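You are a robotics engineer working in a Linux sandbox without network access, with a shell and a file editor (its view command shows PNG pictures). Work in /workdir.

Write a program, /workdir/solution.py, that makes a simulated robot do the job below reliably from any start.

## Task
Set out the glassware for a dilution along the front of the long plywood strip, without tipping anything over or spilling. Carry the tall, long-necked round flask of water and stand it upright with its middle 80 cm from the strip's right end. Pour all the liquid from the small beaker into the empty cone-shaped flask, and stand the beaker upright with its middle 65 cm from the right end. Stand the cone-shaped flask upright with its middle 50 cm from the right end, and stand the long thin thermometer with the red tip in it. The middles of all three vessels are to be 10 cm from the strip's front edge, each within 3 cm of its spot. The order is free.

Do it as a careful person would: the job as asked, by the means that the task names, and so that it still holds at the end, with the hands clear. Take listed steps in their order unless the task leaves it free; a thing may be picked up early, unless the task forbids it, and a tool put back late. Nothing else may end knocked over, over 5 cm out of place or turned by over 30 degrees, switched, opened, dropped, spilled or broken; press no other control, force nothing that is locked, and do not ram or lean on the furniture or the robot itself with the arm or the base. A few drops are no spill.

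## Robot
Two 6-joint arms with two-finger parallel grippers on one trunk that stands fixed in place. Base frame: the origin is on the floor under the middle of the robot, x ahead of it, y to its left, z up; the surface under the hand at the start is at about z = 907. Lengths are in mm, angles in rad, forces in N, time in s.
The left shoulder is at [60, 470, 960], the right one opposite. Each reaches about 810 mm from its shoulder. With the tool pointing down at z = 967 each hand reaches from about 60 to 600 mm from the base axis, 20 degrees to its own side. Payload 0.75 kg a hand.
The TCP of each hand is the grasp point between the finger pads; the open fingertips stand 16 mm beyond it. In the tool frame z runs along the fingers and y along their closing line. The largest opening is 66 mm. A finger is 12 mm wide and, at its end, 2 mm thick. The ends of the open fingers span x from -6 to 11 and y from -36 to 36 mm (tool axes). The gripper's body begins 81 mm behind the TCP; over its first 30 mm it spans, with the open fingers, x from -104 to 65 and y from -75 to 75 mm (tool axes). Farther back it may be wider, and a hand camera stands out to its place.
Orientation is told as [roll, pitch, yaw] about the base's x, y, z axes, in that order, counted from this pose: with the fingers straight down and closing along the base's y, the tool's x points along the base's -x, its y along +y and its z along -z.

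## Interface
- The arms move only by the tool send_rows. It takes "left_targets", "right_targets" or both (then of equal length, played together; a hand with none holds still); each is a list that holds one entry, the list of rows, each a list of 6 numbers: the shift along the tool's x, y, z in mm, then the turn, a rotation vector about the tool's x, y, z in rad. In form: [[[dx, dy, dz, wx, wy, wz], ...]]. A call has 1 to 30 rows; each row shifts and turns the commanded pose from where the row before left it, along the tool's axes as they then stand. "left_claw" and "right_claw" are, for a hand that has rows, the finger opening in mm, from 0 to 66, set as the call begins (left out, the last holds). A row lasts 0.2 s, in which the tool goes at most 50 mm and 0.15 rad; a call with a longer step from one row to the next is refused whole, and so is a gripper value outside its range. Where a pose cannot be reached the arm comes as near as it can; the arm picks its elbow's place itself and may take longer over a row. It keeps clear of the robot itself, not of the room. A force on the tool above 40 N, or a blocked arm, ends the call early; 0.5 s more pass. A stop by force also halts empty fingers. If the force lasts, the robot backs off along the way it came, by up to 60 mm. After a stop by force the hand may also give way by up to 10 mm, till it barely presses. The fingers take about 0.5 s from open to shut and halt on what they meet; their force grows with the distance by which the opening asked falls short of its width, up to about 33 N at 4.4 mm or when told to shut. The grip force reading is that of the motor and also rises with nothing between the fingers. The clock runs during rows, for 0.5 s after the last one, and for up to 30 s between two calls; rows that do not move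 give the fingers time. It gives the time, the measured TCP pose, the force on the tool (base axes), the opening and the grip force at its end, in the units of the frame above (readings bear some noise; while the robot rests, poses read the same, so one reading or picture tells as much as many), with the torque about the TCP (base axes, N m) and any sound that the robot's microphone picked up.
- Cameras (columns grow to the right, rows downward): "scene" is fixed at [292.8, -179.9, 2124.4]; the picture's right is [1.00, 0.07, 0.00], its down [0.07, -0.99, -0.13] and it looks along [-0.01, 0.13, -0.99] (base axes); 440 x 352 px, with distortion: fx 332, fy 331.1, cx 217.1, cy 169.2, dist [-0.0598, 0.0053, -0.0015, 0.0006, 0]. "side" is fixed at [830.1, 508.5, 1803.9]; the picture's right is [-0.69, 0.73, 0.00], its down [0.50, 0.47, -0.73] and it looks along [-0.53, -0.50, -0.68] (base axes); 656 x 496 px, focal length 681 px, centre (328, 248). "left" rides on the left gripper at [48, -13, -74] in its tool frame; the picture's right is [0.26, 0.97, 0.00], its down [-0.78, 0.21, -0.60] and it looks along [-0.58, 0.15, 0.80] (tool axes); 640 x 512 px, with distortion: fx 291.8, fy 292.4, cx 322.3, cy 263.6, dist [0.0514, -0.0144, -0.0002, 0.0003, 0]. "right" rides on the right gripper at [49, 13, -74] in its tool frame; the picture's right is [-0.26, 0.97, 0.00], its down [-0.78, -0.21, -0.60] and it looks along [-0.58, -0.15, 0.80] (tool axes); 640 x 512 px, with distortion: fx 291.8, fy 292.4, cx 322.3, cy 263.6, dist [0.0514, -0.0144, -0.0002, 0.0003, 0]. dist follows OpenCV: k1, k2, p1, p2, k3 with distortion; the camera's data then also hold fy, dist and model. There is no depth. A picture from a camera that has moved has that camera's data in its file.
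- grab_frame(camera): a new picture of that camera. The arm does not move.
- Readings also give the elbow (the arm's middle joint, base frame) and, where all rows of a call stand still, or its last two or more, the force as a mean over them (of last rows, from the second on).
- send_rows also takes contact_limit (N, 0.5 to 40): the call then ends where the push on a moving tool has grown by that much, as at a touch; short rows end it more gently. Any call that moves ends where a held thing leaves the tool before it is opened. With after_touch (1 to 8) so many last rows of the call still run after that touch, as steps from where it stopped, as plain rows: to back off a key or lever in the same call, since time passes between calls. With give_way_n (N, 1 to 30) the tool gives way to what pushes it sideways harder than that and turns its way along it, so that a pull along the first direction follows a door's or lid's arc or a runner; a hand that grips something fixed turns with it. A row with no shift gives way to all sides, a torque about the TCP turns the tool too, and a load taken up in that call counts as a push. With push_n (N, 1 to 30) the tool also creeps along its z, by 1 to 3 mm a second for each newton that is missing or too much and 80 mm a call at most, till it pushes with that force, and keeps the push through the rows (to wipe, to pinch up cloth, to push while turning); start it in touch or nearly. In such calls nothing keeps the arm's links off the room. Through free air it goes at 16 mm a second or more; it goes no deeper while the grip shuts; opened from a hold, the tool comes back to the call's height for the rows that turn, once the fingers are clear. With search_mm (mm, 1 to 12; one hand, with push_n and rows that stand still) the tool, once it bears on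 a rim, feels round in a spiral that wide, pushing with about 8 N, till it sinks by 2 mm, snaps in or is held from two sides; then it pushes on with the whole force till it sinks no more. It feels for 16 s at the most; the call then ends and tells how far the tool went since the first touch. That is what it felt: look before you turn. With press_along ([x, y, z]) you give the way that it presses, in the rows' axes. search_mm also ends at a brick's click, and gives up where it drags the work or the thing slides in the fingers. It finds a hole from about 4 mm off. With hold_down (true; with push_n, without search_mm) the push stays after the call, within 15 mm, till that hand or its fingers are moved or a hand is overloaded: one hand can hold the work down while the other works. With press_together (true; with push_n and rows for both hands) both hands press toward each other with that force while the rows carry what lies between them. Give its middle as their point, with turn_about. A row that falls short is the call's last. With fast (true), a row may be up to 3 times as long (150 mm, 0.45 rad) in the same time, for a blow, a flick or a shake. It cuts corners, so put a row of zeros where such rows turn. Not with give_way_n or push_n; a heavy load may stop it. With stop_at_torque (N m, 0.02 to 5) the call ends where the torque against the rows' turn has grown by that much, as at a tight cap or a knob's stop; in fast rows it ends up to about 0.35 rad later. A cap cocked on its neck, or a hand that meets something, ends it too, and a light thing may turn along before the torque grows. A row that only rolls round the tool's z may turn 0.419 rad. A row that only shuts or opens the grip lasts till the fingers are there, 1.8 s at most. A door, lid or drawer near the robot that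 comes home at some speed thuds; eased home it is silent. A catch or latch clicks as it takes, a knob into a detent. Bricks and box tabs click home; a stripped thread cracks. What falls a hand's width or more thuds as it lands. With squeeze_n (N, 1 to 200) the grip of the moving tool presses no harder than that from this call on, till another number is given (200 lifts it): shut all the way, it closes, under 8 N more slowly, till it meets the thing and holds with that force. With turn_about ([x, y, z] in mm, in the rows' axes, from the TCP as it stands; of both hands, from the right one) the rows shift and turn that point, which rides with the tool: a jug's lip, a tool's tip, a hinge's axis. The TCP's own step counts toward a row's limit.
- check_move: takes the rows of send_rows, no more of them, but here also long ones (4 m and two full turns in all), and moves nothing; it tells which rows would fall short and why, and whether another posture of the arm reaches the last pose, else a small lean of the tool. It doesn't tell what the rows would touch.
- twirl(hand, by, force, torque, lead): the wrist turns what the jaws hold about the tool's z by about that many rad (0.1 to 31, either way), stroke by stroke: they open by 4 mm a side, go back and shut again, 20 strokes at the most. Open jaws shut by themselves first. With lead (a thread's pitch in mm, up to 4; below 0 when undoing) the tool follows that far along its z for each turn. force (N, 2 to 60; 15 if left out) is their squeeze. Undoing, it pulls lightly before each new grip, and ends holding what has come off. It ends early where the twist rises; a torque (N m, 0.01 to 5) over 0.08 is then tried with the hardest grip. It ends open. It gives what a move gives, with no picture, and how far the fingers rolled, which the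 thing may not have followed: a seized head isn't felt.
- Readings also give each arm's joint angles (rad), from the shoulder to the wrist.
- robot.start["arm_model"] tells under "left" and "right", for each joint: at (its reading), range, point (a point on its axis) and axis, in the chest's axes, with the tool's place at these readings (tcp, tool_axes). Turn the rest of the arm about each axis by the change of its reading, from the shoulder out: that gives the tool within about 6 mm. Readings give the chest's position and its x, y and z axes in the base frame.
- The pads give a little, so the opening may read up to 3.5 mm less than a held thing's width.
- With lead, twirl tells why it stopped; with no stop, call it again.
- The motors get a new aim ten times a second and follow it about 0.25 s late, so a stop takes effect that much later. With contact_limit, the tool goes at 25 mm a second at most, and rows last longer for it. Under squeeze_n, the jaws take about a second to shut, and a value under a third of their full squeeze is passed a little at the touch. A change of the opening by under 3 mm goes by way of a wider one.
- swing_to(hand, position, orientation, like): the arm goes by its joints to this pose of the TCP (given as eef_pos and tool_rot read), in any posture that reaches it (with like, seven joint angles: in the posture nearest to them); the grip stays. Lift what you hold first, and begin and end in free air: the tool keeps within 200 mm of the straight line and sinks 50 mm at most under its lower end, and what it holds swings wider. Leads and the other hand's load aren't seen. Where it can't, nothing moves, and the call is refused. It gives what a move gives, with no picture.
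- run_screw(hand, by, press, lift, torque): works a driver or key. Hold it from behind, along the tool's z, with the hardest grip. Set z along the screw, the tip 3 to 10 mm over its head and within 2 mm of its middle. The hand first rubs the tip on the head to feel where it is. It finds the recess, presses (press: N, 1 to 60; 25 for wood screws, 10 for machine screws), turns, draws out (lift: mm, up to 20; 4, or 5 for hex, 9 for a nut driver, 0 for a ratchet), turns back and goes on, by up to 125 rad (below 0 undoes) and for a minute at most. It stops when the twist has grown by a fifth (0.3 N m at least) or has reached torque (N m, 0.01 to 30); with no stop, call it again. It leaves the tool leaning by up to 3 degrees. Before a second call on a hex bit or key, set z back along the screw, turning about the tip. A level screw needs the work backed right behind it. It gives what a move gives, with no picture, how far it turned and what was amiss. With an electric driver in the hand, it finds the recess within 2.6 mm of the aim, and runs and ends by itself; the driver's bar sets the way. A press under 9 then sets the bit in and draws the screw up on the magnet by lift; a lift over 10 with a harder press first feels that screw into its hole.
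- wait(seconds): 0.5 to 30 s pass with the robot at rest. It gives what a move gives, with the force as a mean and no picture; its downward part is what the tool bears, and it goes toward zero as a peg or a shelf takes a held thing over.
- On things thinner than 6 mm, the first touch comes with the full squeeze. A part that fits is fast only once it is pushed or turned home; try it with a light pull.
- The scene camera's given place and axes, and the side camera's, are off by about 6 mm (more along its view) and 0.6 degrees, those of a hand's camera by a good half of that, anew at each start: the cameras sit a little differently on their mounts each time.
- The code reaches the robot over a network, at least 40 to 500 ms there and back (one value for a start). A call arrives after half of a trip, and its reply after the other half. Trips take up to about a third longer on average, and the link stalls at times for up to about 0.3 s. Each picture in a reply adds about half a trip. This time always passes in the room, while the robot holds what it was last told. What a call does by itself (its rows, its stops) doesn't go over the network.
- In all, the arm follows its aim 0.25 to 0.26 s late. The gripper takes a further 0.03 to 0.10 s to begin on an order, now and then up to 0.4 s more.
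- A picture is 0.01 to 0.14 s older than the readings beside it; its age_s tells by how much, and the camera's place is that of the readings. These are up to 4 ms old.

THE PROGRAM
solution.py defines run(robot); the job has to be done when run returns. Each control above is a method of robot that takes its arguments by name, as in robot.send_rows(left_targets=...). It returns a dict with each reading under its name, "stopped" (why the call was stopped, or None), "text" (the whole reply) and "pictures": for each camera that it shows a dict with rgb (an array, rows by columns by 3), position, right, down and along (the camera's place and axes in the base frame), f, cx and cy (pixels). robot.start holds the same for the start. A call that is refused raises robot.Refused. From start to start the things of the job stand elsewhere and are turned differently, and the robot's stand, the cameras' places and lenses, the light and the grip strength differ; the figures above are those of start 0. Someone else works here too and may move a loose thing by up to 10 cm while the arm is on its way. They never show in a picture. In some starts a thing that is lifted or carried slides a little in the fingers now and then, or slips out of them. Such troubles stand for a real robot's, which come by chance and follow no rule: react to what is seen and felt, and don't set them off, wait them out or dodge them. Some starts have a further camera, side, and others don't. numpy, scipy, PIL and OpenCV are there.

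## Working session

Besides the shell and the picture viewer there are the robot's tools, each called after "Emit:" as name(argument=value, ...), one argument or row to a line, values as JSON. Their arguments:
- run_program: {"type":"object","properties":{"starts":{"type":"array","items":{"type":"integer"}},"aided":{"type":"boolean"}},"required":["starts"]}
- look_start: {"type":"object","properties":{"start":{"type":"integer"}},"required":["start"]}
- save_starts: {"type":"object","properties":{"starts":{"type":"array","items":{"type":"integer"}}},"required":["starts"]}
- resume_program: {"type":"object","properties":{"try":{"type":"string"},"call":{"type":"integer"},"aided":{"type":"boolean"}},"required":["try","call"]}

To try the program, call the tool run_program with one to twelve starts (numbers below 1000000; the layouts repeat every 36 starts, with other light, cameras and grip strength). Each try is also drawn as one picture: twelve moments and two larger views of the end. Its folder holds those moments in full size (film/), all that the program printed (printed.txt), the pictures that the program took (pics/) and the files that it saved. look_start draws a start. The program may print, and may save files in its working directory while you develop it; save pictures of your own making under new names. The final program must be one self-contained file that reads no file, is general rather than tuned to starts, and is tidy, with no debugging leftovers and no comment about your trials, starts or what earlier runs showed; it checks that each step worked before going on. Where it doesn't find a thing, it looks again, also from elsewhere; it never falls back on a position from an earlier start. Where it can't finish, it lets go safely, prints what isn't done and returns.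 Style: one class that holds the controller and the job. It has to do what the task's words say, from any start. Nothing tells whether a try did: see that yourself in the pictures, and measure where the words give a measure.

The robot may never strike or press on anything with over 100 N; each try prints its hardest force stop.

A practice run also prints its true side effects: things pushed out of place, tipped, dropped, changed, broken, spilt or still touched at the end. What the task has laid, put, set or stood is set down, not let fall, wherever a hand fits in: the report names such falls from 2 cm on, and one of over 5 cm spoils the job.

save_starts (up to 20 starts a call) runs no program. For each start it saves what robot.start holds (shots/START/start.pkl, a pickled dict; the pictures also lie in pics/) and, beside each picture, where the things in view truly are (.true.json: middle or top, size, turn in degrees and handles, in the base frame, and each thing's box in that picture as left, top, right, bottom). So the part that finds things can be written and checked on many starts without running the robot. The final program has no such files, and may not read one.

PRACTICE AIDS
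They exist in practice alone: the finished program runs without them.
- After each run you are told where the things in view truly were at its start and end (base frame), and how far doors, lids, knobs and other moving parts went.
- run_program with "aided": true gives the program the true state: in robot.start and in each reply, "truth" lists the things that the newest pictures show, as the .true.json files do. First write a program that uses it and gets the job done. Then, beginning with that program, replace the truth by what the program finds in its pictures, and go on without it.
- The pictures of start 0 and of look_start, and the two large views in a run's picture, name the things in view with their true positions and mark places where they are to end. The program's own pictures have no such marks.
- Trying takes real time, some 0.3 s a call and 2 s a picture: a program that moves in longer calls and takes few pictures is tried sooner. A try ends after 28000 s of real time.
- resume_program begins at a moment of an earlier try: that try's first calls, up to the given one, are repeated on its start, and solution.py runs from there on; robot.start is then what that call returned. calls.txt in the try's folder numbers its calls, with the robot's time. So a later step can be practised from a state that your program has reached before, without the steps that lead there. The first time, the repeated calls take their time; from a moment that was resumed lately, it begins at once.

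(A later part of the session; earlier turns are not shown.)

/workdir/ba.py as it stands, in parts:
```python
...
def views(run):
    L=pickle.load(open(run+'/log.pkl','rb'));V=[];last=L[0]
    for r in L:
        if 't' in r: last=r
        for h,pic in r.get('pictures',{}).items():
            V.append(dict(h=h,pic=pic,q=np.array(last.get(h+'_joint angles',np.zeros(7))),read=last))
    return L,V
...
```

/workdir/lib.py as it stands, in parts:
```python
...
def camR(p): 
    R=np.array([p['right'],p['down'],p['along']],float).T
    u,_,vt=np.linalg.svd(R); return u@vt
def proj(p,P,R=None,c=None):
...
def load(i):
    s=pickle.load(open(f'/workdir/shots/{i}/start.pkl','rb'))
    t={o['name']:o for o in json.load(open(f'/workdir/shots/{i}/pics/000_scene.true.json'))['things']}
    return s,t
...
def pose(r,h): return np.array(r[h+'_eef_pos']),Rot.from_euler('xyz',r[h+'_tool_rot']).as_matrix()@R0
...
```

```bash
cd /workdir; cat > fit.py <<'E'
from ba import *
np.set_printoptions(suppress=True,linewidth=200)
def chain(h,q):
    s=-1 if h=='left' else 1
    a=[s*q[0],q[1],q[3],s*q[4],q[5],s*q[6]];o=np.array([60,-s*470,960.]);R=np.eye(3);O=[];Rs=[];ax=[]
    for ang,k,t in zip(a,[2,1,1,2,1,2],[[0,0,0],[59.55,0,300],[0,0,200],[0,0,100],[0,0,70],[0,0,129.7]]):
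        R=R@Rot.from_rotvec(np.eye(3)[k]*ang).as_matrix();O.append(o);Rs.append(R);ax.append(R[:,k]);o=o+R@t
    return np.array(a),np.array(O),np.array(ax),Rs,o
def feats(h,v,prev):
    a,O,ax,Rs,p=chain(h,v['q']);c=np.array(v['pic']['position'])
    rot=lambda w,o:np.r_[w,np.cross(w,c-o)]*np.pi/180
    tr=lambda t:np.r_[0,0,0,t]
    com=[O[0],(O[1]+O[2])/2,(O[2]+O[3])/2,(O[3]+O[4])/2,(O[4]+O[5])/2,O[5]*.6+p*.4];m=[0,.8,.32,.41,.115,.7]
    tau=np.array([sum(np.cross(com[k]-O[j],[0,0,-9.81*m[k]])@ax[j] for k in range(j,6))/1000 for j in range(6)])
    F={}
    F['base']=[rot(e,O[0]) for e in np.eye(3)[:2]]+[tr(e) for e in np.eye(3)]
    F['scale']=[tr((c-O[0])/100)]
    F['off']=[rot(ax[j],O[j]) for j in range(6)]
    F['mount']=[rot(e,c) for e in Rs[5].T[:2]]+[tr(e) for e in Rs[5].T]
    F['sag']=[rot(ax[j],O[j])*tau[j] for j in range(1,5)]
    F['play']=[rot(ax[j],O[j])*np.tanh(tau[j]/.1) for j in (3,4)]
    F['gain']=[rot(ax[j],O[j])*a[j] for j in range(6)]
    F['sin']=[rot(ax[j],O[j])*f(a[j]) for j in range(6) for f in(np.sin,np.cos)]
    dq=a-chain(h,v['read'].get('cmd_q',v['q']))[0]
    F['lag']=[rot(ax[j],O[j])*dq[j]*57.3 for j in range(6)]
    F['tcprot']=[rot(e,p) for e in np.eye(3)]
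    F['links']=[f for j in range(5) for e in Rs[j].T for f in(rot(e,O[j+1]),tr(e))]
    return F
for run in sys.argv[1:]:
  L,V=views(run);R,C,no,X=pickle.load(open(run+'/ba.pkl','rb'))
  for h in('right','left'):
    idx=[i for i,v in enumerate(V) if v['h']==h and no[i]>60]
    Y=np.array([np.r_[Rot.from_matrix(R[i]@camR(V[i]['pic']).T).as_rotvec(),C[i]-V[i]['pic']['position']] for i in idx])
    F=[feats(h,V[i],V[i-1]) for i in idx];w=np.array([500,500,500,1,1,1])
    B='base scale off mount '
    for names in [B,B+'sag',B+'sag play',B+'sag gain',B+'sag lag',B+'sag tcprot',B+'sag links',B+'sag sin']:
        names=names.split();A=np.array([np.concatenate([f[n] for n in names]).T*w[:,None] for f in F]).reshape(-1,sum(len(F[0][n]) for n in names))
        y=(Y*w).ravel();x=np.linalg.solve(A.T@A+.02*np.eye(A.shape[1]),A.T@y);e=(y-A@x).reshape(-1,6)/w
        print(h,names[4:],'rms deg %.3f mm %.2f'%(np.degrees(e[:,:3].std()),e[:,3:].std()),x.round(2) if len(names)==5 else x[17:29].round(2))
E
python3 fit.py runs/004_start0 runs/004_start3
```

```text
right [] rms deg 0.029 mm 0.30 []
right ['sag'] rms deg 0.025 mm 0.29 [-0.08 -0.18 -5.34 -0.56  2.35  0.3   0.71  0.39 -0.18 -2.89  0.46 -3.24 -0.18  0.29 -4.36 -3.04  4.14  0.01  0.01 -0.06 -0.13]
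right ['sag', 'play'] rms deg 0.025 mm 0.29 [ 0.01  0.01 -0.03 -0.14 -0.02  0.01]
right ['sag', 'gain'] rms deg 0.022 mm 0.29 [ 0.05 -0.01 -0.15 -0.1   0.05 -0.24 -0.02 -0.04  0.03  0.  ]
right ['sag', 'lag'] rms deg 0.025 mm 0.29 [ 0.01  0.   -0.09 -0.15  0.    0.   -0.01  0.03  0.01 -0.  ]
right ['sag', 'tcprot'] rms deg 0.024 mm 0.28 [ 0.01 -0.01 -0.06 -0.1   0.06 -0.06 -0.09]
right ['sag', 'links'] rms deg 0.023 mm 0.28 [ 0.01 -0.02 -0.05 -0.09  0.05 -1.44  0.25  0.16  0.33  1.13 -0.05  0.01]
right ['sag', 'sin'] rms deg 0.021 mm 0.29 [ 0.05 -0.02  0.02 -0.1   0.03 -0.05 -0.24 -0.06 -0.02  0.01  0.08 -0.02]
left [] rms deg 0.034 mm 0.32 []
left ['sag'] rms deg 0.032 mm 0.32 [ 0.06  0.45  0.89  0.2   4.13  0.44 -0.07 -0.39  0.11 -0.43  1.2  -0.88 -0.03 -0.25 -1.43  1.37  1.91  0.01 -0.01 -0.02 -0.05]
left ['sag', 'play'] rms deg 0.032 mm 0.32 [ 0.01 -0.01  0.01 -0.03 -0.01 -0.04]
left ['sag', 'gain'] rms deg 0.031 mm 0.32 [ 0.03 -0.01 -0.01 -0.11  0.03 -0.19 -0.09  0.01 -0.04  0.01]
left ['sag', 'lag'] rms deg 0.032 mm 0.32 [ 0.01 -0.01 -0.   -0.04 -0.05  0.    0.   -0.02 -0.01 -0.03]
left ['sag', 'tcprot'] rms deg 0.032 mm 0.29 [ 0.01 -0.02 -0.02 -0.04 -0.05 -0.02 -0.11]
left ['sag', 'links'] rms deg 0.031 mm 0.29 [ 0.01 -0.02 -0.02 -0.05  0.05  0.35 -0.18  0.1   0.01  2.06 -0.04 -0.02]
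left ['sag', 'sin'] rms deg 0.030 mm 0.32 [ 0.03  0.01  0.1  -0.11  0.05 -0.03 -0.16  0.05 -0.06  0.09  0.09 -0.03]
right [] rms deg 0.037 mm 0.39 []
right ['sag'] rms deg 0.037 mm 0.39 [ 0.16 -0.78  2.44 -0.73  1.91 -0.58 -0.97  0.33  0.11  3.56 -0.71  0.99 -0.24 -0.19 -0.62 -1.5   2.28 -0.   -0.03 -0.05  0.03]
right ['sag', 'play'] rms deg 0.037 mm 0.39 [-0.   -0.03 -0.07  0.02  0.01  0.02]
right ['sag', 'gain'] rms deg 0.034 mm 0.39 [-0.04  0.05 -0.01  0.01  0.03  0.2  -0.06  0.02  0.01  0.02]
right ['sag', 'lag'] rms deg 0.036 mm 0.38 [-0.   -0.04 -0.07 -0.    0.03 -0.01 -0.01  0.05  0.03 -0.02]
right ['sag', 'tcprot'] rms deg 0.035 mm 0.36 [ 0.   -0.01 -0.04 -0.04 -0.18  0.03 -0.03]
right ['sag', 'links'] rms deg 0.034 mm 0.36 [ 0.01 -0.02 -0.05  0.01 -0.01  0.85  0.06 -0.19 -0.43  1.39  0.04 -0.07]
right ['sag', 'sin'] rms deg 0.033 mm 0.38 [-0.04  0.04 -0.04 -0.    0.03  0.01  0.03  0.61 -0.15  0.05 -0.    0.  ]
left [] rms deg 0.031 mm 0.35 []
left ['sag'] rms deg 0.031 mm 0.35 [-0.16 -0.32  3.89 -2.35  0.86 -0.65  0.49 -0.05 -0.29 -0.9   1.14  1.12 -0.09  0.02  0.12 -0.85  4.07  0.01  0.    0.03  0.03]
left ['sag', 'play'] rms deg 0.031 mm 0.35 [ 0.01 -0.    0.02  0.06  0.   -0.05]
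left ['sag', 'gain'] rms deg 0.031 mm 0.35 [ 0.05 -0.04  0.05  0.02  0.01 -0.25 -0.02  0.02 -0.01  0.01]
left ['sag', 'lag'] rms deg 0.031 mm 0.34 [ 0.01  0.01  0.05  0.   -0.03  0.01  0.03 -0.03  0.02 -0.03]
left ['sag', 'tcprot'] rms deg 0.030 mm 0.33 [ 0.   -0.01  0.03  0.05 -0.1  -0.04 -0.07]
left ['sag', 'links'] rms deg 0.028 mm 0.31 [-0.01 -0.03  0.02  0.09  0.1  -2.17  0.1   0.2   0.21  0.71 -0.02 -0.1 ]
left ['sag', 'sin'] rms deg 0.029 mm 0.34 [ 0.04 -0.03 -0.04  0.04  0.04 -0.08 -0.23 -0.06 -0.06 -0.01 -0.05 -0.02]
```

```bash
cd /workdir; sed -n '1,/^for run/p' fit.py | head -n -1 > fitlib.py; cat > fit2.py <<'E'
from fitlib import *
for run in sys.argv[1:]:
  L,V=views(run);R,C,no,X=pickle.load(open(run+'/ba.pkl','rb'))
  idx=[i for i,v in enumerate(V) if v['h'] in('left','right') and no[i]>60]
  Y=np.array([np.r_[Rot.from_matrix(R[i]@camR(V[i]['pic']).T).as_rotvec(),C[i]-V[i]['pic']['position']] for i in idx]);w=np.array([500,500,500,1,1,1])
  for names in ['off mount','off mount sag','off mount baset','off mount base','off mount base sag','off mount tcprot','off mount baset tcprot','off mount base tcprot','off mount len','off mount base len']:
    A=[]
    for i in idx:
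        v=V[i];c=np.array(v['pic']['position'])-[400,0,907];F=feats(v['h'],v,None);F['baset']=F['base'][2:]
        a,O,ax,Rs,p=chain(v['h'],v['q']);F['len']=[np.r_[0,0,0,Rs[1][:,2]],np.r_[0,0,0,Rs[2][:,2]]]
        G=[np.r_[e,np.cross(e,c)]/57.3 for e in np.eye(3)]+[np.r_[0,0,0,e] for e in np.eye(3)]+[np.r_[0,0,0,c/100]]
        f=np.concatenate([F[n] for n in names.split()])
        A.append(np.r_[G,f*(v['h']=='right'),f*(v['h']=='left')].T*w[:,None])
    A=np.concatenate(A);y=(Y*w).ravel();x=np.linalg.solve(A.T@A+.005*np.eye(A.shape[1]),A.T@y);e=(y-A@x).reshape(-1,6)/w
    k=(len(x)-7)//2
    print(names,'rms deg %.3f mm %.2f'%(np.degrees(e[:,:3].std()),e[:,3:].std()),x[:7].round(2))
    if names in('off mount','off mount base','off mount baset','off mount base len'):print('   ',x[7:7+k].round(2));print('   ',x[7+k:].round(2))
E
python3 fit2.py runs/004_start0 runs/004_start3
```

```text
off mount rms deg 0.071 mm 0.48 [ 0.02  0.05 -0.66 -1.93 -3.82  4.74 -0.  ]
    [ 1.37  0.59 -0.4  -3.04  0.35 -3.34 -0.2   0.28 -4.4  -3.03  5.28]
    [ 0.59 -0.11  0.15 -0.53  1.24 -0.94 -0.03 -0.23 -1.17  1.31  1.92]
off mount sag rms deg 0.065 mm 0.45 [ 0.02  0.06 -0.67 -1.9  -3.98  4.83 -0.03]
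off mount baset rms deg 0.071 mm 0.38 [-0.05  0.06 -0.49 -0.62 -2.15  1.9   0.35]
    [ 1.19  0.4  -0.28 -2.99  0.37 -3.31 -0.2   0.29 -4.44 -3.02  4.29 -1.22  0.61 -0.29]
    [ 0.43 -0.25  0.33 -0.49  1.22 -0.9  -0.04 -0.23 -1.41  1.41  2.01  0.6  -2.75  2.18]
off mount base rms deg 0.031 mm 0.32 [ 0.15  0.43 -0.32 -0.91 -1.29  0.32  0.38]
    [ 1.02  0.4  -0.12 -2.89  0.41 -3.24 -0.18  0.3  -4.4  -3.01  4.17 -0.23 -0.63 -1.02  0.74  0.2 ]
    [ 0.24 -0.31  0.05 -0.43  1.18 -0.88 -0.03 -0.24 -1.39  1.37  2.   -0.09  0.01  0.11 -2.03  0.12]
off mount base sag rms deg 0.029 mm 0.31 [ 0.15  0.44 -0.32 -0.93 -1.34  0.32  0.36]
off mount tcprot rms deg 0.033 mm 0.42 [-0.09  0.17 -0.54 -2.24 -4.31  4.07  0.07]
off mount baset tcprot rms deg 0.032 mm 0.38 [-0.08  0.16 -0.42 -0.96 -2.44  1.6   0.37]
off mount base tcprot rms deg 0.031 mm 0.28 [ 0.13  0.52 -0.29 -1.19 -1.52  0.38  0.39]
off mount len rms deg 0.070 mm 0.39 [-0.04  0.06 -0.61 -2.16 -3.88  2.95 -0.01]
off mount base len rms deg 0.031 mm 0.31 [ 0.1   0.43 -0.31 -1.06 -1.28  0.34  0.31]
    [ 1.02  0.42 -0.14 -2.89  0.41 -3.24 -0.18  0.3  -4.37 -3.02  4.24 -0.18 -0.63 -1.09  0.42  0.22 -0.09  0.06]
    [ 0.24 -0.3   0.04 -0.44  1.18 -0.88 -0.03 -0.24 -1.36  1.36  2.12 -0.04  0.02  0.02 -1.69  0.12  0.67  0.3 ]
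off mount rms deg 0.073 mm 0.57 [-0.06 -0.54 -0.23  3.63 -3.25  1.69  0.07]
    [-0.76  0.05  0.01  3.66 -0.74  1.03 -0.26 -0.17 -0.77 -1.55  1.38]
    [ 0.74 -0.36  0.21 -1.03  1.16  1.05 -0.08  0.02 -0.2  -0.68  3.76]
off mount sag rms deg 0.064 mm 0.47 [-0.06 -0.46 -0.24  2.98 -3.32  1.21  0.05]
off mount baset rms deg 0.070 mm 0.45 [-0.   -0.56 -0.17  1.23 -1.63  3.38 -0.58]
    [-0.81  0.28 -0.14  3.61 -0.78  1.02 -0.26 -0.17 -0.63 -1.52  2.42  0.02 -3.87  2.61]
    [ 0.67 -0.04 -0.14 -1.08  1.17  1.01 -0.07  0.02  0.1  -0.77  4.09  1.2   2.24  0.76]
off mount base rms deg 0.034 mm 0.37 [-0.07  0.25 -0.03  0.53 -1.16  0.23 -0.64]
    [-0.94  0.35 -0.03  3.55 -0.69  0.99 -0.24 -0.18 -0.59 -1.49  2.42  0.25 -1.06 -0.13 -2.79  0.2 ]
    [ 0.52 -0.02 -0.28 -0.91  1.15  1.12 -0.09  0.02  0.11 -0.84  4.03 -0.08 -0.57  0.66  1.63  0.04]
off mount base sag rms deg 0.034 mm 0.37 [-0.07  0.24 -0.03  0.59 -1.2   0.21 -0.62]
off mount tcprot rms deg 0.044 mm 0.62 [-0.15 -0.58 -0.19  3.18 -3.77  2.63 -0.08]
off mount baset tcprot rms deg 0.035 mm 0.46 [ 0.07 -0.5  -0.14  0.86 -1.54  3.57 -0.6 ]
off mount base tcprot rms deg 0.034 mm 0.34 [-0.02  0.25 -0.01  0.46 -0.87  0.24 -0.65]
off mount len rms deg 0.070 mm 0.45 [-0.01 -0.56 -0.26  4.02 -3.13  5.01  0.07]
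off mount base len rms deg 0.034 mm 0.37 [-0.08  0.25 -0.03  1.04 -1.16  0.15 -0.42]
    [-0.94  0.33 -0.    3.55 -0.69  0.99 -0.24 -0.18 -0.7  -1.52  2.13  0.26 -1.05  0.13 -1.75  0.16 -0.7  -0.72]
    [ 0.52 -0.04 -0.26 -0.91  1.15  1.12 -0.09  0.02  0.01 -0.81  3.76 -0.07 -0.56  0.92  0.59 -0.01 -0.56 -0.66]
```

```bash
cd /workdir; cat > servo.py <<'E'
from fitlib import *
from PIL import Image,ImageDraw
img=np.full((800,1500,3),255,np.uint8)
for ri,run in enumerate(sys.argv[1:]):
  L,V=views(run)
  for hi,h in enumerate(('right','left')):
    S=[r for r in L if r.get('cmd_h')==h];sw=S[0::2];wt=S[1::2]
    D=[]
    for k in range(1,len(sw)):
        a,O,ax,Rs,p=chain(h,wt[k][h+'_joint angles']);a1=chain(h,sw[k][h+'_joint angles'])[0];c=chain(h,sw[k]['cmd_q'])[0];c0=chain(h,sw[k-1]['cmd_q'])[0]
        com=[O[0],(O[1]+O[2])/2,(O[2]+O[3])/2,(O[3]+O[4])/2,(O[4]+O[5])/2,O[5]*.6+p*.4];m=[0,.8,.32,.41,.115,.7]
        tau=np.array([sum(np.cross(com[k]-O[j],[0,0,-9.81*m[k]])@ax[j] for k in range(j,6))/1000 for j in range(6)])
        D.append([1000*(a-c),1000*(a1-c),tau,c-c0])
    D=np.array(D);out=[]
    for j in range(6):
        k=abs(D[:,3,j])>.06;s=np.sign(D[k,3,j]);A=np.c_[D[k,2,j],-s,np.ones(k.sum())];x=np.linalg.lstsq(A,D[k,0,j],rcond=None)[0]
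        out.append('%s %.1f'%(x.round(1),(A@x-D[k,0,j]).std()))
        for d in D:
            cv2.circle(img,(int(j%3*500+250+np.clip(d[3,j]*400,-240,240)),int(j//3*400+200-(d[0,j]-x[0]*d[2,j])*8)),3,[(255,0,0),(0,160,0),(0,0,255),(0,0,0)][ri*2+hi],-1)
        cv2.line(img,(j%3*500,j//3*400+200),(j%3*500+490,j//3*400+200),0);cv2.line(img,(j%3*500+250,j//3*400+40),(j%3*500+250,j//3*400+360),0)
    print(h,out,'creep',(D[:,0]-D[:,1]).std(0).round(1))
cv2.imwrite('tmp/m1.png',cv2.resize(img,None,fx=.7,fy=.7,interpolation=3))
E
python3 servo.py runs/004_start0 runs/004_start3
```

```text
right ['[0.  1.6 0.3] 1.6', '[ 2.6 13.6  3.2] 2.2', '[ 1.6  7.5 -0.1] 2.3', '[10.8  1.3 -0.3] 2.8', '[ 6.1  2.4 -0.2] 2.8', '[-0.   3.3 -0.6] 3.2'] creep [1.9 2.6 4.2 3.4 4.1 1.3]
left ['[ 0.   2.8 -0.3] 1.7', '[ 3.6 14.8 -0.2] 2.8', '[ 3.7  6.5 -8.9] 3.0', '[8.4 3.2 0.4] 2.8', '[ 5.9  2.7 -0.1] 2.6', '[-0.   3.6  0. ] 2.9'] creep [2.1 2.  3.8 4.5 2.5 4.1]
right ['[ 0.   2.6 -0.2] 2.0', '[ 3.1 14.9  2.8] 3.1', '[ 3.2  8.  -6.8] 4.8', '[9.5 1.  0.5] 3.7', '[6.1 4.2 1. ] 3.8', '[ 0.   3.8 -1.5] 3.3'] creep [2.5 1.8 3.4 3.  3.1 3.1]
left ['[ 0.   2.6 -0.4] 1.8', '[ 2.7 12.6  2.5] 2.7', '[ 2.6  5.4 -4.4] 3.3', '[13.  3.  0.] 2.7', '[4.7 3.1 1.2] 3.9', '[-0.   3.7  0.9] 2.9'] creep [2.4 2.1 3.3 3.3 3.1 2.5]
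```

View /workdir/tmp/m1.png

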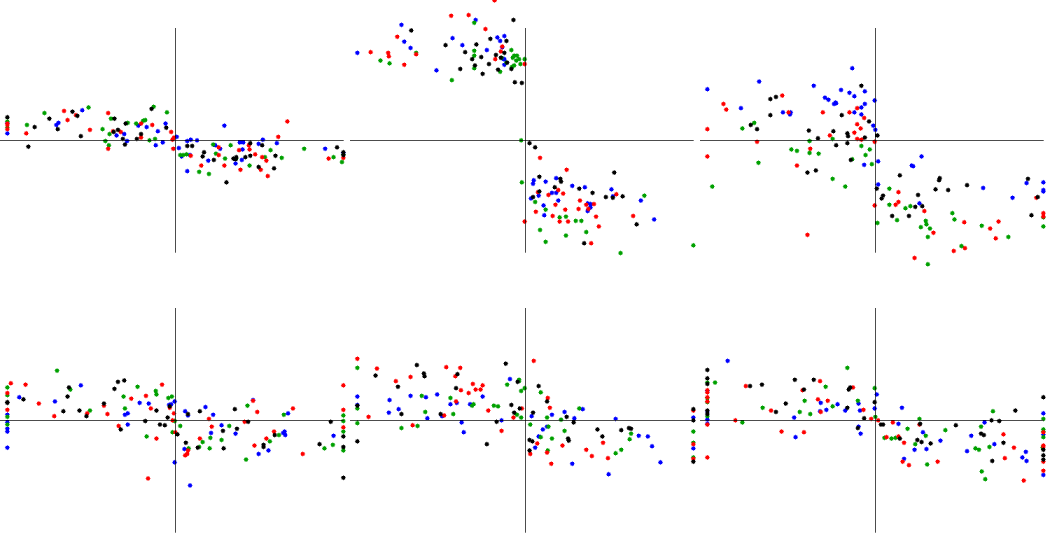

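```bash
cd /workdir
cat > pick_survey.py <<'E'
from fitlib import *
s,t=load(1);pic0=s['pictures']['right'];p0,Rt0=pose(s,'right');Rm=Rt0.T@camR(pic0);tm=Rt0.T@(pic0['position']-p0)
def ik(p,R):
    w=p-199.7*R[:,2]-[60,-470,960];a=np.arctan2(w[1],w[0]);r=np.hypot(w[0],w[1]);D=np.hypot(r,w[2]);L1,L2=305.85,300
    if D>590 or r<150: return None
    k=np.arccos((D*D-L1*L1-L2*L2)/(2*L1*L2));u=np.arctan2(r,w[2])-np.arctan2(L2*np.sin(k),L1+L2*np.cos(k));b=u-0.196;c=k+0.196
    d,e,g=Rot.from_matrix(Rot.from_euler('ZY',[a,b+c]).as_matrix().T@R).as_euler('ZYZ');return np.array([a,b,0,c,d,e,g])
ori=lambda yaw,dip,roll=0:Rot.from_euler('ZYZ',[yaw,90+dip,roll],degrees=True).as_matrix()
free=np.ones((512,640),np.uint8);cv2.fillPoly(free,[np.array([[0,335],[235,220],[250,250],[190,512],[0,512]]),np.array([[410,170],[640,180],[640,512],[590,512]])],0)
G=np.array([(x,y,907) for x in range(280,600,40) for y in range(-600,500,50)],float);Wb=np.array([(x,y,920) for x in range(680,1000,40) for y in range(-500,500,50)],float)
def seen(P,R,c):
    uv=proj(pic0,P,R,c).astype(int);k=(uv[:,0]>=0)&(uv[:,0]<640)&(uv[:,1]>=0)&(uv[:,1]<512);k[k]=free[uv[k,1],uv[k,0]]>0;return k
def row(q,tcp=False):
    a,O,ax,Rs,p=chain('right',q);c=p if tcp else p+Rs[5]@tm;F=feats('right',dict(q=q,pic=dict(position=c),read={}),None)
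    return np.concatenate([F['base'],F['scale'],F['off'],np.array(F['mount']+[np.r_[Rs[5][:,2]/57.3,0,0,0]])*(not tcp)]).T*np.array([500,500,500,1,1,1])[:,None]
rng=np.random.default_rng(0);Cn=[]
while len(Cn)<2500:
    q=np.round([rng.uniform(-.2,.9),rng.uniform(-.6,.5),0,rng.uniform(.6,1.8),rng.uniform(-1.3,1.3),rng.uniform(.5,2.1),rng.uniform(-2.7,2.7)],1)
    a,O,ax,Rs,p=chain('right',q);R=Rs[5];box=p+np.array([(x,y,-81) for x in(-104,65) for y in(-75,75)]+[(0,36,16),(0,-36,16),(0,0,-200)])@R.T
    if box[:,2].min()<1175 or box[:,1].max()>-110 or box[:,0].max()>600 or box[:,0].min()<190 or box[:,1].min()<-650 or p[2]>1320: continue
    c=p+R@tm;k=seen(G,R@Rm,c)&(np.linalg.norm(G-c,axis=1)<650);w=seen(Wb,R@Rm,c).mean()
    if k.mean()<.22 or w<.25: continue
    Cn.append((q,row(q),k,p))
Wk=[q for q in [ik(np.array(p,float),ori(*o)) for p,o in [((400,-350,920),(0,90,0)),((400,-250,920),(30,90,90)),((400,-350,920),(0,90,-150)),((400,-50,950),(50,45,0)),((450,-300,1080),(20,45,0)),((400,50,1100),(80,0,100)),((400,50,1100),(30,0,-100)),((350,-80,1150),(60,10,170))]] if q is not None]
Wk=np.concatenate([row(q,True) for q in Wk])
P0=np.diag(1/np.array([.5,.5,9,9,9,2,2,1,1,3,2,3,.3,.3,3,3,3,.3])**2);r0=row(np.array(s['right_joint angles']));P0=P0+r0.T@r0/.16
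def cost(S):
    H=P0+sum(Cn[i][1].T@Cn[i][1] for i in S)/.16;cov=sum(Cn[i][2].astype(int) for i in S)[G[:,1]<150]
    return np.sqrt(np.trace(Wk@np.linalg.inv(H)@Wk.T)/len(Wk))+.3*np.maximum(4-cov,0).mean()
S=list(range(7))
for it in range(3):
    for k in range(7):
        S[k]=int(np.argmin([cost(S[:k]+[i]+S[k+1:]) for i in range(len(Cn))]))
    print(cost(S))
for i in S: print(np.delete(Cn[i][0],2).tolist(),Cn[i][3].round(),Cn[i][2].mean().round(2))
H=P0+sum(Cn[i][1].T@Cn[i][1] for i in S)/.16;print(np.sqrt(np.diag(np.linalg.inv(H))).round(2))
print(sum(Cn[i][2].astype(int) for i in S).reshape(8,-1))
E
time python3 pick_survey.py
```

```text
1.1288216690278752
1.1248502312632078
1.1245008726866328
[0.1, 0.3, 0.7, 0.4, 1.7, 2.2] [ 525. -346. 1224.] 0.56
[0.9, -0.0, 1.1, -0.0, 2.0, 0.9] [ 268. -207. 1197.] 0.49
[0.8, -0.3, 1.4, -0.2, 1.2, 2.7] [ 353. -221. 1271.] 0.69
[0.1, 0.3, 0.8, 0.9, 1.7, 2.1] [ 488. -271. 1244.] 0.56
[0.3, -0.4, 1.4, 0.5, 1.6, 2.1] [ 299. -296. 1271.] 0.65
[0.9, 0.2, 1.0, -0.8, 2.0, -1.8] [ 390. -264. 1203.] 0.48
[0.1, 0.4, 0.8, 1.1, 2.1, -1.0] [ 428. -279. 1212.] 0.26
[0.04 0.04 0.52 0.42 0.59 0.14 0.03 0.08 0.08 0.04 0.03 0.3  0.02 0.02 0.22 0.3  0.33 0.3 ]
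[[4 4 5 5 4 5 5 4 4 4 4 5 6 5 5 3 0 0 0 0 0 0]
 [4 5 5 5 5 5 5 5 5 5 4 7 7 6 5 4 1 0 0 0 0 0]
 [5 5 5 5 6 5 5 5 5 5 6 7 7 6 5 4 1 1 0 0 0 0]
 [5 5 5 6 5 6 5 5 6 5 5 6 7 7 6 3 2 0 0 0 0 0]
 [4 4 4 5 5 6 6 5 6 6 7 6 5 5 6 4 2 0 0 0 0 0]
 [4 4 4 5 5 6 6 6 6 6 6 5 5 5 4 3 2 0 0 0 0 0]
 [4 4 4 5 6 6 6 6 5 5 6 5 5 4 4 3 1 0 0 0 0 0]
 [4 3 4 4 5 5 5 4 5 5 6 6 5 4 3 3 0 0 0 0 0 0]]
real	0m15.138s
user	0m15.205s
sys	0m0.071s
```

```bash
cd /workdir; mkdir -p src; cat > src/a_head.py <<'E'
"""Sets out the glassware for a dilution along the front of the plywood strip.

The arms first look over the bench. Those pictures calibrate joints and cameras and show where
the strip and the glassware are. Then the job is planned and done step by step, with a new look
before each grasp and after each release. Lengths are in mm, angles in rad, poses are 4 x 4
matrices in the base frame.
"""
import itertools
from types import SimpleNamespace

import cv2
import numpy as np
from scipy.ndimage import gaussian_filter1d
from scipy.optimize import least_squares
from scipy.spatial.transform import Rotation

DEG = np.pi / 180
UP = np.array([0.0, 0.0, 1.0])
HANDS = ("left", "right")
SIDE = {"left": -1, "right": 1}

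# Arm: axis and link of each joint, and how far the soft joints stay behind their command.
JOINT_AXES = (2, 1, 1, 2, 1, 2)
LINKS = np.array([[0, 0, 0], [59.55, 0, 300], [0, 0, 200], [0, 0, 100], [0, 0, 70], [0, 0, 129.7]])
LINK_WEIGHTS = np.array([0, 7.8, 3.1, 4.0, 1.1, 6.9])
SAG_PER_NM = np.array([0, 3.3, 1.6, 10, 6, 0]) * 1e-3
DEAD_BAND = np.array([2.5, 13.5, 6.5, 2, 3, 3.5]) * 1e-3
OPEN = 66.0

# Postures of the right arm, high over the bench; the left arm takes their mirror image.
REST = (0.0, -0.3, 1.3, 0.0, 1.95, 0.0)
SURVEY = (REST, (0.1, 0.4, 0.75, 1.1, 2.05, -1.0), (0.9, 0.2, 0.95, -0.8, 2.0, -1.8),
          (0.9, 0.0, 1.05, 0.0, 2.0, 0.9), (0.8, -0.3, 1.4, -0.2, 1.2, 2.7),
          (0.1, 0.3, 0.7, 0.4, 1.7, 2.2), (0.3, -0.4, 1.4, 0.5, 1.6, 2.1))
E
cat > src/b_geom.py <<'E'


def frame(rotation=np.eye(3), position=(0, 0, 0)):
    rotation, position = np.asarray(rotation, float), np.asarray(position, float)
    pose = np.zeros(np.broadcast_shapes(rotation.shape[:-2], position.shape[:-1]) + (4, 4))
    pose[..., :3, :3], pose[..., :3, 3], pose[..., 3, 3] = rotation, position, 1
    return pose


def turn(vector):
    return Rotation.from_rotvec(vector).as_matrix()


def turn_of(pose):
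    return Rotation.from_matrix(pose[..., :3, :3]).as_rotvec()


def about(vector, point):
    """The motion that turns by a rotation vector about a point."""
    rotation = turn(vector)
    return frame(rotation, point - rotation @ point)


def shifted(pose, shift):
    return frame(pose[..., :3, :3], pose[..., :3, 3] + shift)


def carry(pose, points):
    """Points given in a pose's frame (or in many poses' frames), told in the frame above."""
    return points @ np.swapaxes(pose[..., :3, :3], -1, -2) + pose[..., None, :3, 3]


def norm(vectors):
    return np.linalg.norm(vectors, axis=-1)


def unit(vectors):
    return vectors / (norm(vectors)[..., None] + 1e-12)


def heading(yaw):
    return np.stack([np.cos(yaw), np.sin(yaw), np.zeros_like(yaw)], -1)


def attitude(yaw, dip, roll=0.0):
    """Tool axes with the fingers along a yaw, dipped below level and rolled about themselves."""
    return Rotation.from_euler("ZYZ", [yaw, np.pi / 2 + dip, roll]).as_matrix()


def line(*poses):
    """Poses in short steps along straight lines through the given ones."""
    steps = [poses[0][None]]
    for a, b in zip(poses, poses[1:]):
        shift, twist = b[:3, 3] - a[:3, 3], turn_of(b @ np.linalg.inv(a))
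        share = np.linspace(0, 1, int(max(norm(shift) / 12, norm(twist) / 0.07)) + 2)[1:, None]
        steps.append(frame(turn(share * twist) @ a[:3, :3], a[:3, 3] + share * shift))
    return np.concatenate(steps)


def joint_line(*postures):
    steps = [np.array(postures[:1])]
    for a, b in zip(postures, postures[1:]):
        steps.append(np.linspace(a, b, int(np.abs(b - a).max() / 0.04) + 2)[1:])
    return np.concatenate(steps)


def sample(image, pixels):
    """Values of an image at pixel positions; zero outside of it."""
    flat = pixels.reshape(-1, 2).astype(np.float32)
    rows = np.resize(flat, (len(flat) // 512 + 1, 512, 2))
    values = cv2.remap(image, rows, None, cv2.INTER_LINEAR).reshape((-1,) + image.shape[2:])
    return values[:len(flat)].reshape(pixels.shape[:-1] + image.shape[2:])


class Setback(Exception):
    """A step did not work out; the job looks again and goes on from what it finds."""


class Job:
    def __init__(self, robot):
        self.robot = robot
        self.reading = robot.start
        model, chest = robot.start["arm_model"], np.array(robot.start["chest position"])
        self.shoulder = {h: chest + model[h]["point"][1] for h in HANDS}
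        self.limits = np.delete(model["right"]["range"], 2, 0) + [0.11, -0.11]
        self.table = 907.0
        # Errors of each arm: base turn and shift, joint offsets, camera mount turn and shift.
        self.errors = {h: np.zeros(18) for h in HANDS}
        self.aim = {h: self.joints(h) for h in HANDS}
        self.sense = {h: np.zeros(6) for h in HANDS}
        self.trim = {h: np.zeros(6) for h in HANDS}
        self.views, self.matches = [], []
        self.mount = {h: np.linalg.inv(self.chain(h, self.joints(h))[-1])
                      @ self.camera_pose(robot.start["pictures"][h]) for h in HANDS}
        self.setup()
E
cat > src/c_arm.py <<'E'

    # ------------------------------------------------------------------ kinematics

    def joints(self, hand):
        """Joint readings, counted the same way round for both arms."""
        return self.mirrored(hand, np.delete(self.reading[hand + "_joint angles"], 2))

    @staticmethod
    def mirrored(hand, posture):
        return np.array(posture) * np.tile([SIDE[hand], 1], 3)

    def chain(self, hand, q):
        """Frames of the six joints and of the tool of an arm without errors."""
        q = np.asarray(q)
        rotation, position, frames = np.eye(3), self.shoulder[hand], []
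        for j, (axis, link) in enumerate(zip(JOINT_AXES, LINKS)):
            rotation = rotation @ turn(q[..., j, None] * np.eye(3)[axis])
            frames.append(frame(rotation, position))
            position = position + rotation @ link
        return np.array(frames + [frame(rotation, position)])

    def base_error(self, hand):
        return shifted(about(self.errors[hand][:3], self.shoulder[hand]), self.errors[hand][3:6])

    def true_chain(self, hand, q):
        return self.base_error(hand) @ self.chain(hand, q + self.errors[hand][6:12])

    def tool(self, hand, q=None):
        """Where the tool truly is, now or at the given joint readings."""
        return self.true_chain(hand, self.joints(hand) if q is None else q)[-1]

    def postures(self, hand, poses, like=None):
        """Joint readings that lead the tool smoothly through poses, or None if there are none."""
        poses = np.linalg.inv(self.base_error(hand)) @ poses.reshape(-1, 4, 4)
        wrist = poses[:, :3, 3] - LINKS[4:, 2].sum() * poses[:, :3, 2] - self.shoulder[hand]
        upper, fore, crook = norm(LINKS[1]), LINKS[2:4, 2].sum(), np.arctan2(*LINKS[1, ::2])
        reach, radius = norm(wrist), norm(wrist[:, :2])
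        if reach.max() > 0.985 * (upper + fore) or radius.min() < 90 or reach.min() < 170:
            return None
        bend = np.arccos((reach ** 2 - upper ** 2 - fore ** 2) / (2 * upper * fore))
        lean = (np.arctan2(radius, wrist[:, 2])
                - np.arctan2(fore * np.sin(bend), upper + fore * np.cos(bend)))
        waist = np.arctan2(wrist[:, 1], wrist[:, 0])
        forearm = Rotation.from_euler("ZY", np.c_[waist, lean + bend]).as_matrix()
        r = np.swapaxes(forearm, 1, 2) @ poses[:, :3, :3]
        q = np.c_[waist, lean - crook, bend + crook, np.arctan2(r[:, 1, 2], r[:, 0, 2]),
                  np.arccos(np.clip(r[:, 2, 2], -1, 1)), np.arctan2(r[:, 2, 1], -r[:, 2, 0])]
        flipped = q * [1, 1, 1, 1, -1, 1] - np.pi * np.sign(q) * [0, 0, 0, 1, 0, 1]
        if like is not None and norm(flipped[0] - like) < norm(q[0] - like):
            q = flipped
        q = q - self.errors[hand][6:12]
        within = (q > self.limits[:, 0]).all() and (q < self.limits[:, 1]).all()
        smooth = np.abs(np.diff(q, axis=0)).max(initial=0) < 0.5 and np.abs(q[:, 4]).min() > 0.2
        return q if within and smooth else None

    # ------------------------------------------------------------------ motion

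    def sag(self, hand, q):
        """How far the arm's own weight pulls each joint off its command."""
        frames = self.chain(hand, q)
        points = frames[..., :3, 3]
        centres = (points[:-1] + points[1:]) / 2
        torques = [sum(LINK_WEIGHTS[k] * np.cross(UP, centres[k] - points[j]) for k in range(j, 6))
                   * frames[j, ..., :3, axis] for j, axis in enumerate(JOINT_AXES)]
        return np.sum(torques, -1).T / 1000 * SAG_PER_NM

    def progress(self, hand, path, pace):
        """Rows that it takes to each point of a path, at a pace in mm a row."""
        poses = self.chain(hand, path)[-1]
        steps = np.linalg.inv(poses[:-1]) @ poses[1:]
        size = np.max([norm(steps[:, :3, 3]), 280 * norm(turn_of(steps)),
                       160 * np.abs(np.diff(path, axis=0)).max(1)], 0)
        return np.r_[0, np.cumsum(size / pace + 1e-6)]

    def aims(self, hand, wanted):
        """Commands, ahead by friction and sag, that make the joints pass the wanted readings."""
        senses = []
        for step in np.diff(wanted, axis=0):
            self.sense[hand] = np.clip(self.sense[hand] + step / 1e-3, -1, 1)
            senses.append(self.sense[hand])
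        return wanted[1:] - self.sag(hand, wanted[1:]) + DEAD_BAND * senses - self.trim[hand]

    def send(self, aims, **options):
        """Plays joint commands as rows; rows that would be too long are split."""
        aims = {h: np.vstack([self.aim[h], a]) for h, a in aims.items()}
        while True:
            poses = {h: self.chain(h, a)[-1] for h, a in aims.items()}
            steps = {h: np.linalg.inv(p[:-1]) @ p[1:] for h, p in poses.items()}
            rows = {h: np.c_[s[:, :3, 3], turn_of(s)].round(6) for h, s in steps.items()}
            long = np.flatnonzero(np.any([(norm(r[:, :3]) > 49) | (norm(r[:, 3:]) > 0.147)
                                          for r in rows.values()], 0))
            if not len(long):
                break
            aims = {h: np.insert(a, long + 1, (a[long] + a[long + 1]) / 2, 0)
                    for h, a in aims.items()}
        count = len(next(iter(rows.values())))
        for part in np.array_split(np.arange(count), -(-count // 30)):
            targets = {h + "_targets": [r[part].tolist()] for h, r in rows.items()}
            self.reading = self.robot.send_rows(**targets, **options)
            for hand in aims:
                self.aim[hand] = aims[hand][part[-1] + 1]
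            if self.reading["stopped"]:
                for hand in aims:
                    self.aim[hand], self.trim[hand] = self.joints(hand), np.zeros(6)
                raise Setback("the move was stopped: " + str(self.reading["stopped"]))

    def drive(self, paths, pace=32.0, **options):
        """Moves one arm or both along paths of joint readings, starting and ending gently."""
        paths = {h: np.vstack([self.joints(h), p]) for h, p in paths.items()}
        progress = {h: self.progress(h, p, pace) for h, p in paths.items()}
        count = int(np.ceil(max(p[-1] for p in progress.values()))) + 2
        speed = np.minimum(np.minimum(np.arange(1, count + 1), np.arange(count, 0, -1)), 3)
        share = np.r_[0, np.cumsum(speed)] / speed.sum()
        aims = {}
        for hand, path in paths.items():
            wanted = [np.interp(share * progress[hand][-1], progress[hand], j) for j in path.T]
            aims[hand] = self.aims(hand, np.transpose(wanted))
        self.send(aims, **options)
        for hand, path in paths.items():
            self.trim[hand] = np.clip(self.trim[hand] + 0.6 * (self.joints(hand) - path[-1]),
                                      -0.04, 0.04)

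    def move(self, hand, *poses, pace=20.0, within=None, **options):
        """Moves the tool along straight lines and, if asked, corrects where it came to rest."""
        path = self.postures(hand, line(self.tool(hand), *poses)[1:], self.joints(hand))
        if path is None or np.abs(path[0] - self.joints(hand)).max() > 0.5:
            raise Setback("a pose is out of reach")
        self.drive({hand: path}, pace, **options)
        for _ in range(3 if within else 0):
            if norm((self.tool(hand) - poses[-1])[:3, 3]) < within:
                break
            self.drive({hand: path[-1:]}, 4.0)

    def fingers(self, hand, opening, rows=4, **options):
        self.send({hand: [self.aim[hand]] * rows}, **{hand + "_claw": float(opening)}, **options)
        return self.opening(hand)

    def opening(self, hand):
        return self.reading[hand + "_grip_width"]
E
cat > src/d_calib.py <<'E'

    # ------------------------------------------------------------------ cameras

    @staticmethod
    def camera_pose(picture):
        u, _, vt = np.linalg.svd(np.array([picture["right"], picture["down"], picture["along"]]).T)
        return frame(u @ vt, picture["position"])

    def look(self, camera, picture=None):
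        """Takes a picture and tells where its camera truly was."""
        picture = picture or self.robot.grab_frame(camera=camera)["pictures"][camera]
        lens = np.array([[picture["f"], 0, picture["cx"]],
                         [0, picture.get("fy", picture["f"]), picture["cy"]], [0, 0, 1]])
        view = SimpleNamespace(
            camera=camera, rgb=np.ascontiguousarray(picture["rgb"], np.uint8), lens=lens,
            dist=np.array(picture.get("dist", np.zeros(5)), float), read=self.camera_pose(picture),
            q={h: self.joints(h) for h in HANDS}, opening={h: self.opening(h) for h in HANDS},
            slack=np.zeros(6), edges=None)
        if camera not in HANDS:
            view.slack = next((v.slack for v in self.views if v.camera == camera), view.slack)
        view.pose = self.corrected(view)
        return view

    def corrected(self, view, errors=None):
        pose = view.read
        if view.camera in HANDS:
            hand, q = view.camera, view.q[view.camera]
            errors = self.errors[hand] if errors is None else errors
            base = shifted(about(errors[:3], self.shoulder[hand]), errors[3:6])
            read, true = self.chain(hand, [q, q + errors[6:12]])[-1]
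            pose = base @ true @ np.linalg.inv(read) @ pose @ frame(turn(errors[12:15]), errors[15:])
        return frame(turn(view.slack[:3]) @ pose[:3, :3], pose[:3, 3] + view.slack[3:])

    @staticmethod
    def project(view, points):
        local = (points - view.pose[:3, 3]) @ view.pose[:3, :3]
        x, y = np.moveaxis(local[..., :2] / np.maximum(local[..., 2:], 1e-3), -1, 0)
        k1, k2, p1, p2, k3 = view.dist
        r2 = x * x + y * y
        gain = 1 + r2 * (k1 + r2 * (k2 + r2 * k3))
        bent = np.stack([x * gain + 2 * p1 * x * y + p2 * (r2 + 2 * x * x),
                         y * gain + p1 * (r2 + 2 * y * y) + 2 * p2 * x * y], -1)
        pixels = bent * np.diag(view.lens)[:2] + view.lens[:2, 2]
        return np.where((r2 < 2.6)[..., None], pixels, -1e3)

    @staticmethod
    def rays(view, pixels):
        """Directions through pixels, in the camera's axes."""
        flat = cv2.undistortPoints(np.array(pixels, float).reshape(-1, 1, 2), view.lens, view.dist)
        return unit(np.c_[flat[:, 0], np.ones(len(flat))])

    # ------------------------------------------------------------------ calibration

    @staticmethod
    def wooden(rgb):
        red, green, blue = np.moveaxis(rgb.astype(np.float32), -1, 0)
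        return (red > 120) & (green > 0.68 * red) & (green < 1.1 * red) & (blue < 0.88 * green)

    def remember(self, view):
        """Adds a view to those that calibrate the robot, and matches it with them."""
        grey = cv2.cvtColor(view.rgb, cv2.COLOR_RGB2GRAY)
        keys, marks = cv2.SIFT_create(1800, contrastThreshold=0.01).detectAndCompute(grey, None)
        if len(keys) < 20:
            return
        view.pixels = np.array([k.pt for k in keys]) - 0.25
        view.rays = self.rays(view, view.pixels)
        view.marks = np.sqrt(marks / (marks.sum(1, keepdims=True) + 1e-6))
        view.on_wood = self.wooden(sample(cv2.blur(view.rgb, (9, 9)), view.pixels))
        for index, other in enumerate(self.views):
            likeness = view.marks @ other.marks.T
            a, b = np.arange(len(likeness)), likeness.argmax(1)
            best = likeness[a, b]
            good = best >= likeness.max(0)[b]
            likeness[a, b] = 0
            good &= 1 - best < 0.64 * (1 - likeness.max(1))
            good &= norm(view.pixels - other.pixels[b]) > 4
            a, b = a[good], b[good]
            if len(a) >= 8 and norm((view.pose - other.pose)[:3, 3]) > 30:
                self.matches.append((len(self.views), index, view.rays[a], other.rays[b],
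                                     view.on_wood[a] & other.on_wood[b]))
        self.views.append(view)

    def misfits(self, i, j, rays_a, rays_b, on_wood):
        """Angles by which matched rays miss each other, and miss each other on the table top.

        Each comes with its slopes for the two cameras' turns and shifts and the table's height.
        """
        pose_a, pose_b = self.views[i].pose, self.views[j].pose
        a, b = rays_a @ pose_a[:3, :3].T, rays_b @ pose_b[:3, :3].T
        gap = pose_a[:3, 3] - pose_b[:3, 3]
        along, normal = unit(gap), np.cross(a, b)
        miss = normal @ along
        turn_a, turn_b = np.cross(a, np.cross(b, along)), np.cross(b, np.cross(along, a))
        shift = (normal - miss[:, None] * along) / norm(gap)
        size = np.hypot(norm(turn_a), norm(turn_b))[:, None] + 0.02
        slopes = np.c_[turn_a, shift, turn_b, -shift, np.zeros(len(a))]
        yield miss[:, None] / size, (slopes / size)[:, None]

        flat = on_wood & (a[:, 2] < -0.35) & (b[:, 2] < -0.35)
        spots, slopes, size = [], [], 0
        for pose, ray in ((pose_a, a[flat]), (pose_b, b[flat])):
            arm = ray * (self.table - pose[2, 3]) / ray[:, 2:]
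            onto = np.eye(3)[:2] - (ray[:, :2] / ray[:, 2:])[:, :, None] * UP
            spots.append((pose[:3, 3] + arm)[:, :2])
            slopes.append(np.concatenate([np.cross(arm[:, None], onto), onto], 2))
            size = np.hypot(size, norm(arm) / ray[:, 2])
        rise = slopes[1][..., 5:] - slopes[0][..., 5:]
        yield ((spots[0] - spots[1]) / size[:, None],
               np.concatenate([slopes[0], -slopes[1], rise], 2) / size[:, None, None])

    def calibrate(self, tolerances):
        """Fits the arms' errors, the fixed cameras' poses and the table's height to the matches."""
        arm = np.r_[np.array([0.4, 0.5, 0.1]) * DEG, 2, 2, 2, np.array([1, 1, 1, 3, 2, 3]) * DEG,
                    np.array([0.3, 0.3, 0.3]) * DEG, 3, 3, 4]
        spread = np.concatenate([arm, arm] + [
            np.repeat([0.03 * DEG, 0.25] if v.camera in HANDS else [0.6 * DEG, 6], 3)
            for v in self.views] + [[10]])
        size = 6 * len(self.views) + 1
        links = np.c_[np.zeros((size, 36)), np.eye(size)]
        for i, view in enumerate(self.views):
            for k in range(18 if view.camera in HANDS else 0):
                nudged = self.corrected(view, self.errors[view.camera] + 1e-4 * np.eye(18)[k])
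                change = np.r_[turn_of(nudged @ np.linalg.inv(view.pose)),
                               (nudged - view.pose)[:3, 3]]
                links[6 * i:6 * i + 6, 18 * HANDS.index(view.camera) + k] = change / 1e-4
        for tolerance in tolerances:
            curvature, pull = np.zeros((size, size)), np.zeros(size)
            for match in self.matches:
                where = np.r_[6 * match[0] + np.arange(6), 6 * match[1] + np.arange(6), size - 1]
                for miss, slopes in itertools.islice(self.misfits(*match), 1 + (tolerance < 0.01)):
                    trust = 1 / (1 + (norm(miss) / tolerance) ** 2) / max(tolerance / 2, 2e-3)
                    slopes = (slopes * trust[:, None, None]).reshape(-1, 13)
                    curvature[np.ix_(where, where)] += slopes.T @ slopes
                    pull[where] += slopes.T @ (miss * trust[:, None]).ravel()
            now = np.concatenate([self.errors[h] for h in HANDS]
                                 + [v.slack for v in self.views] + [[0]])
            step = -np.linalg.solve(links.T @ curvature @ links + np.diag(spread ** -2.0),
                                    links.T @ pull + now / spread ** 2)
            self.table += step[-1]
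            for hand, change in zip(HANDS, step[:36].reshape(2, 18)):
                self.errors[hand] += change
            for view, change in zip(self.views, step[36:-1].reshape(-1, 6)):
                view.slack += change
                view.pose = self.corrected(view)

    def survey(self):
        """Looks over the bench from many postures and calibrates with what was seen."""
        for camera, picture in self.robot.start["pictures"].items():
            self.remember(self.look(camera, picture))
        for posture in SURVEY:
            self.drive({h: joint_line(self.joints(h), self.mirrored(h, posture)) for h in HANDS})
            self.reading = self.robot.wait(seconds=0.5)
            for hand in HANDS:
                self.remember(self.look(hand))
        self.calibrate(np.r_[np.geomspace(0.2, 0.003, 14), [0.003] * 3])
E
cat > src/dev_rec.py <<'E'


class Recorder:
    def __init__(self, robot):
        self.robot, self.start, self.Refused = robot, robot.start, robot.Refused
        self.log = [robot.start]
    def __getattr__(self, name):
        def call(**kw):
            r = getattr(self.robot, name)(**kw)
            r['call'] = (name, kw)
            self.log.append(r)
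            return r
        return call
    def truth(self, name):
        for r in self.log[::-1]:
            for o in r.get('truth', []):
                if name in o['name']: return o

_LOG = []
def note(*a):
    _LOG.append(' '.join(str(np.round(x, 2)) if isinstance(x, (np.ndarray, float, np.floating)) else str(x) for x in a))

def run(robot):
    import pickle
    np.set_printoptions(suppress=True, linewidth=200)
    rec = Recorder(robot)
    job = Dev(rec)
    try:
        job.run()
    finally:
        open('notes.txt', 'w').write('\n'.join(_LOG) + '\n')
        for r in rec.log:
            for p in r.get('pictures', {}).values():
                p['png'] = cv2.imencode('.png', np.ascontiguousarray(p.pop('rgb')))[1]
        pickle.dump(rec.log, open('log.pkl', 'wb'))
        pickle.dump(dict(errors=job.errors, table=job.table, slack={v.camera: v.slack for v in job.views if v.camera not in HANDS}, extra=getattr(job,'extra',None)), open('cal.pkl', 'wb'))
E
cat > src/dev1.py <<'E'


class Dev(Job):
    def setup(self): pass
    def drive(self, paths, pace=32.0, **o):
        super().drive(paths, pace, **o)
        for h, p in paths.items():
            note('  drive', h, self.reading['t'], (self.tool(h) - self.tool(h, p[-1]))[:3, 3].round(1), (1000 * (self.joints(h) - p[-1])).round(), (1000*self.trim[h]).round())
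    def run(self):
        import time
        t=time.process_time()
        self.survey()
        note('cpu', time.process_time()-t, 'table', self.table)
        for h in HANDS: note(h, self.errors[h] / np.repeat([DEG, 1, DEG, DEG, DEG, 1], 3))
        self.drive({h: joint_line(self.joints(h), self.mirrored(h, REST)) for h in HANDS})
        for h, name, z in (('right', 'conical', 125), ('left', 'measuring', 175)):
            c = np.array(self.robot.truth(name)['centre']); c[2] = self.table + z
            d = c - self.shoulder[h]; R = attitude(np.arctan2(d[1], d[0]), 45 * DEG)
            T = lambda b, u=0: frame(R, c - b * R[:, 2] + u * UP)
            q = self.postures(h, T(130, 1260 - 92 - c[2]))
            if q is None: note('unreachable'); continue
            self.drive({h: joint_line(self.joints(h), q[0])})
            for b in (130, 60):
                self.move(h, T(b), within=1.5); self.look(h)
            self.move(h, T(130, 1260 - 92 - c[2]))
            self.drive({h: joint_line(self.joints(h), self.mirrored(h, REST))})
E
cat src/a_head.py src/b_geom.py src/c_arm.py src/d_calib.py src/dev_rec.py src/dev1.py > solution.py; python3 -c "import solution"
```

```text
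(no output)
```

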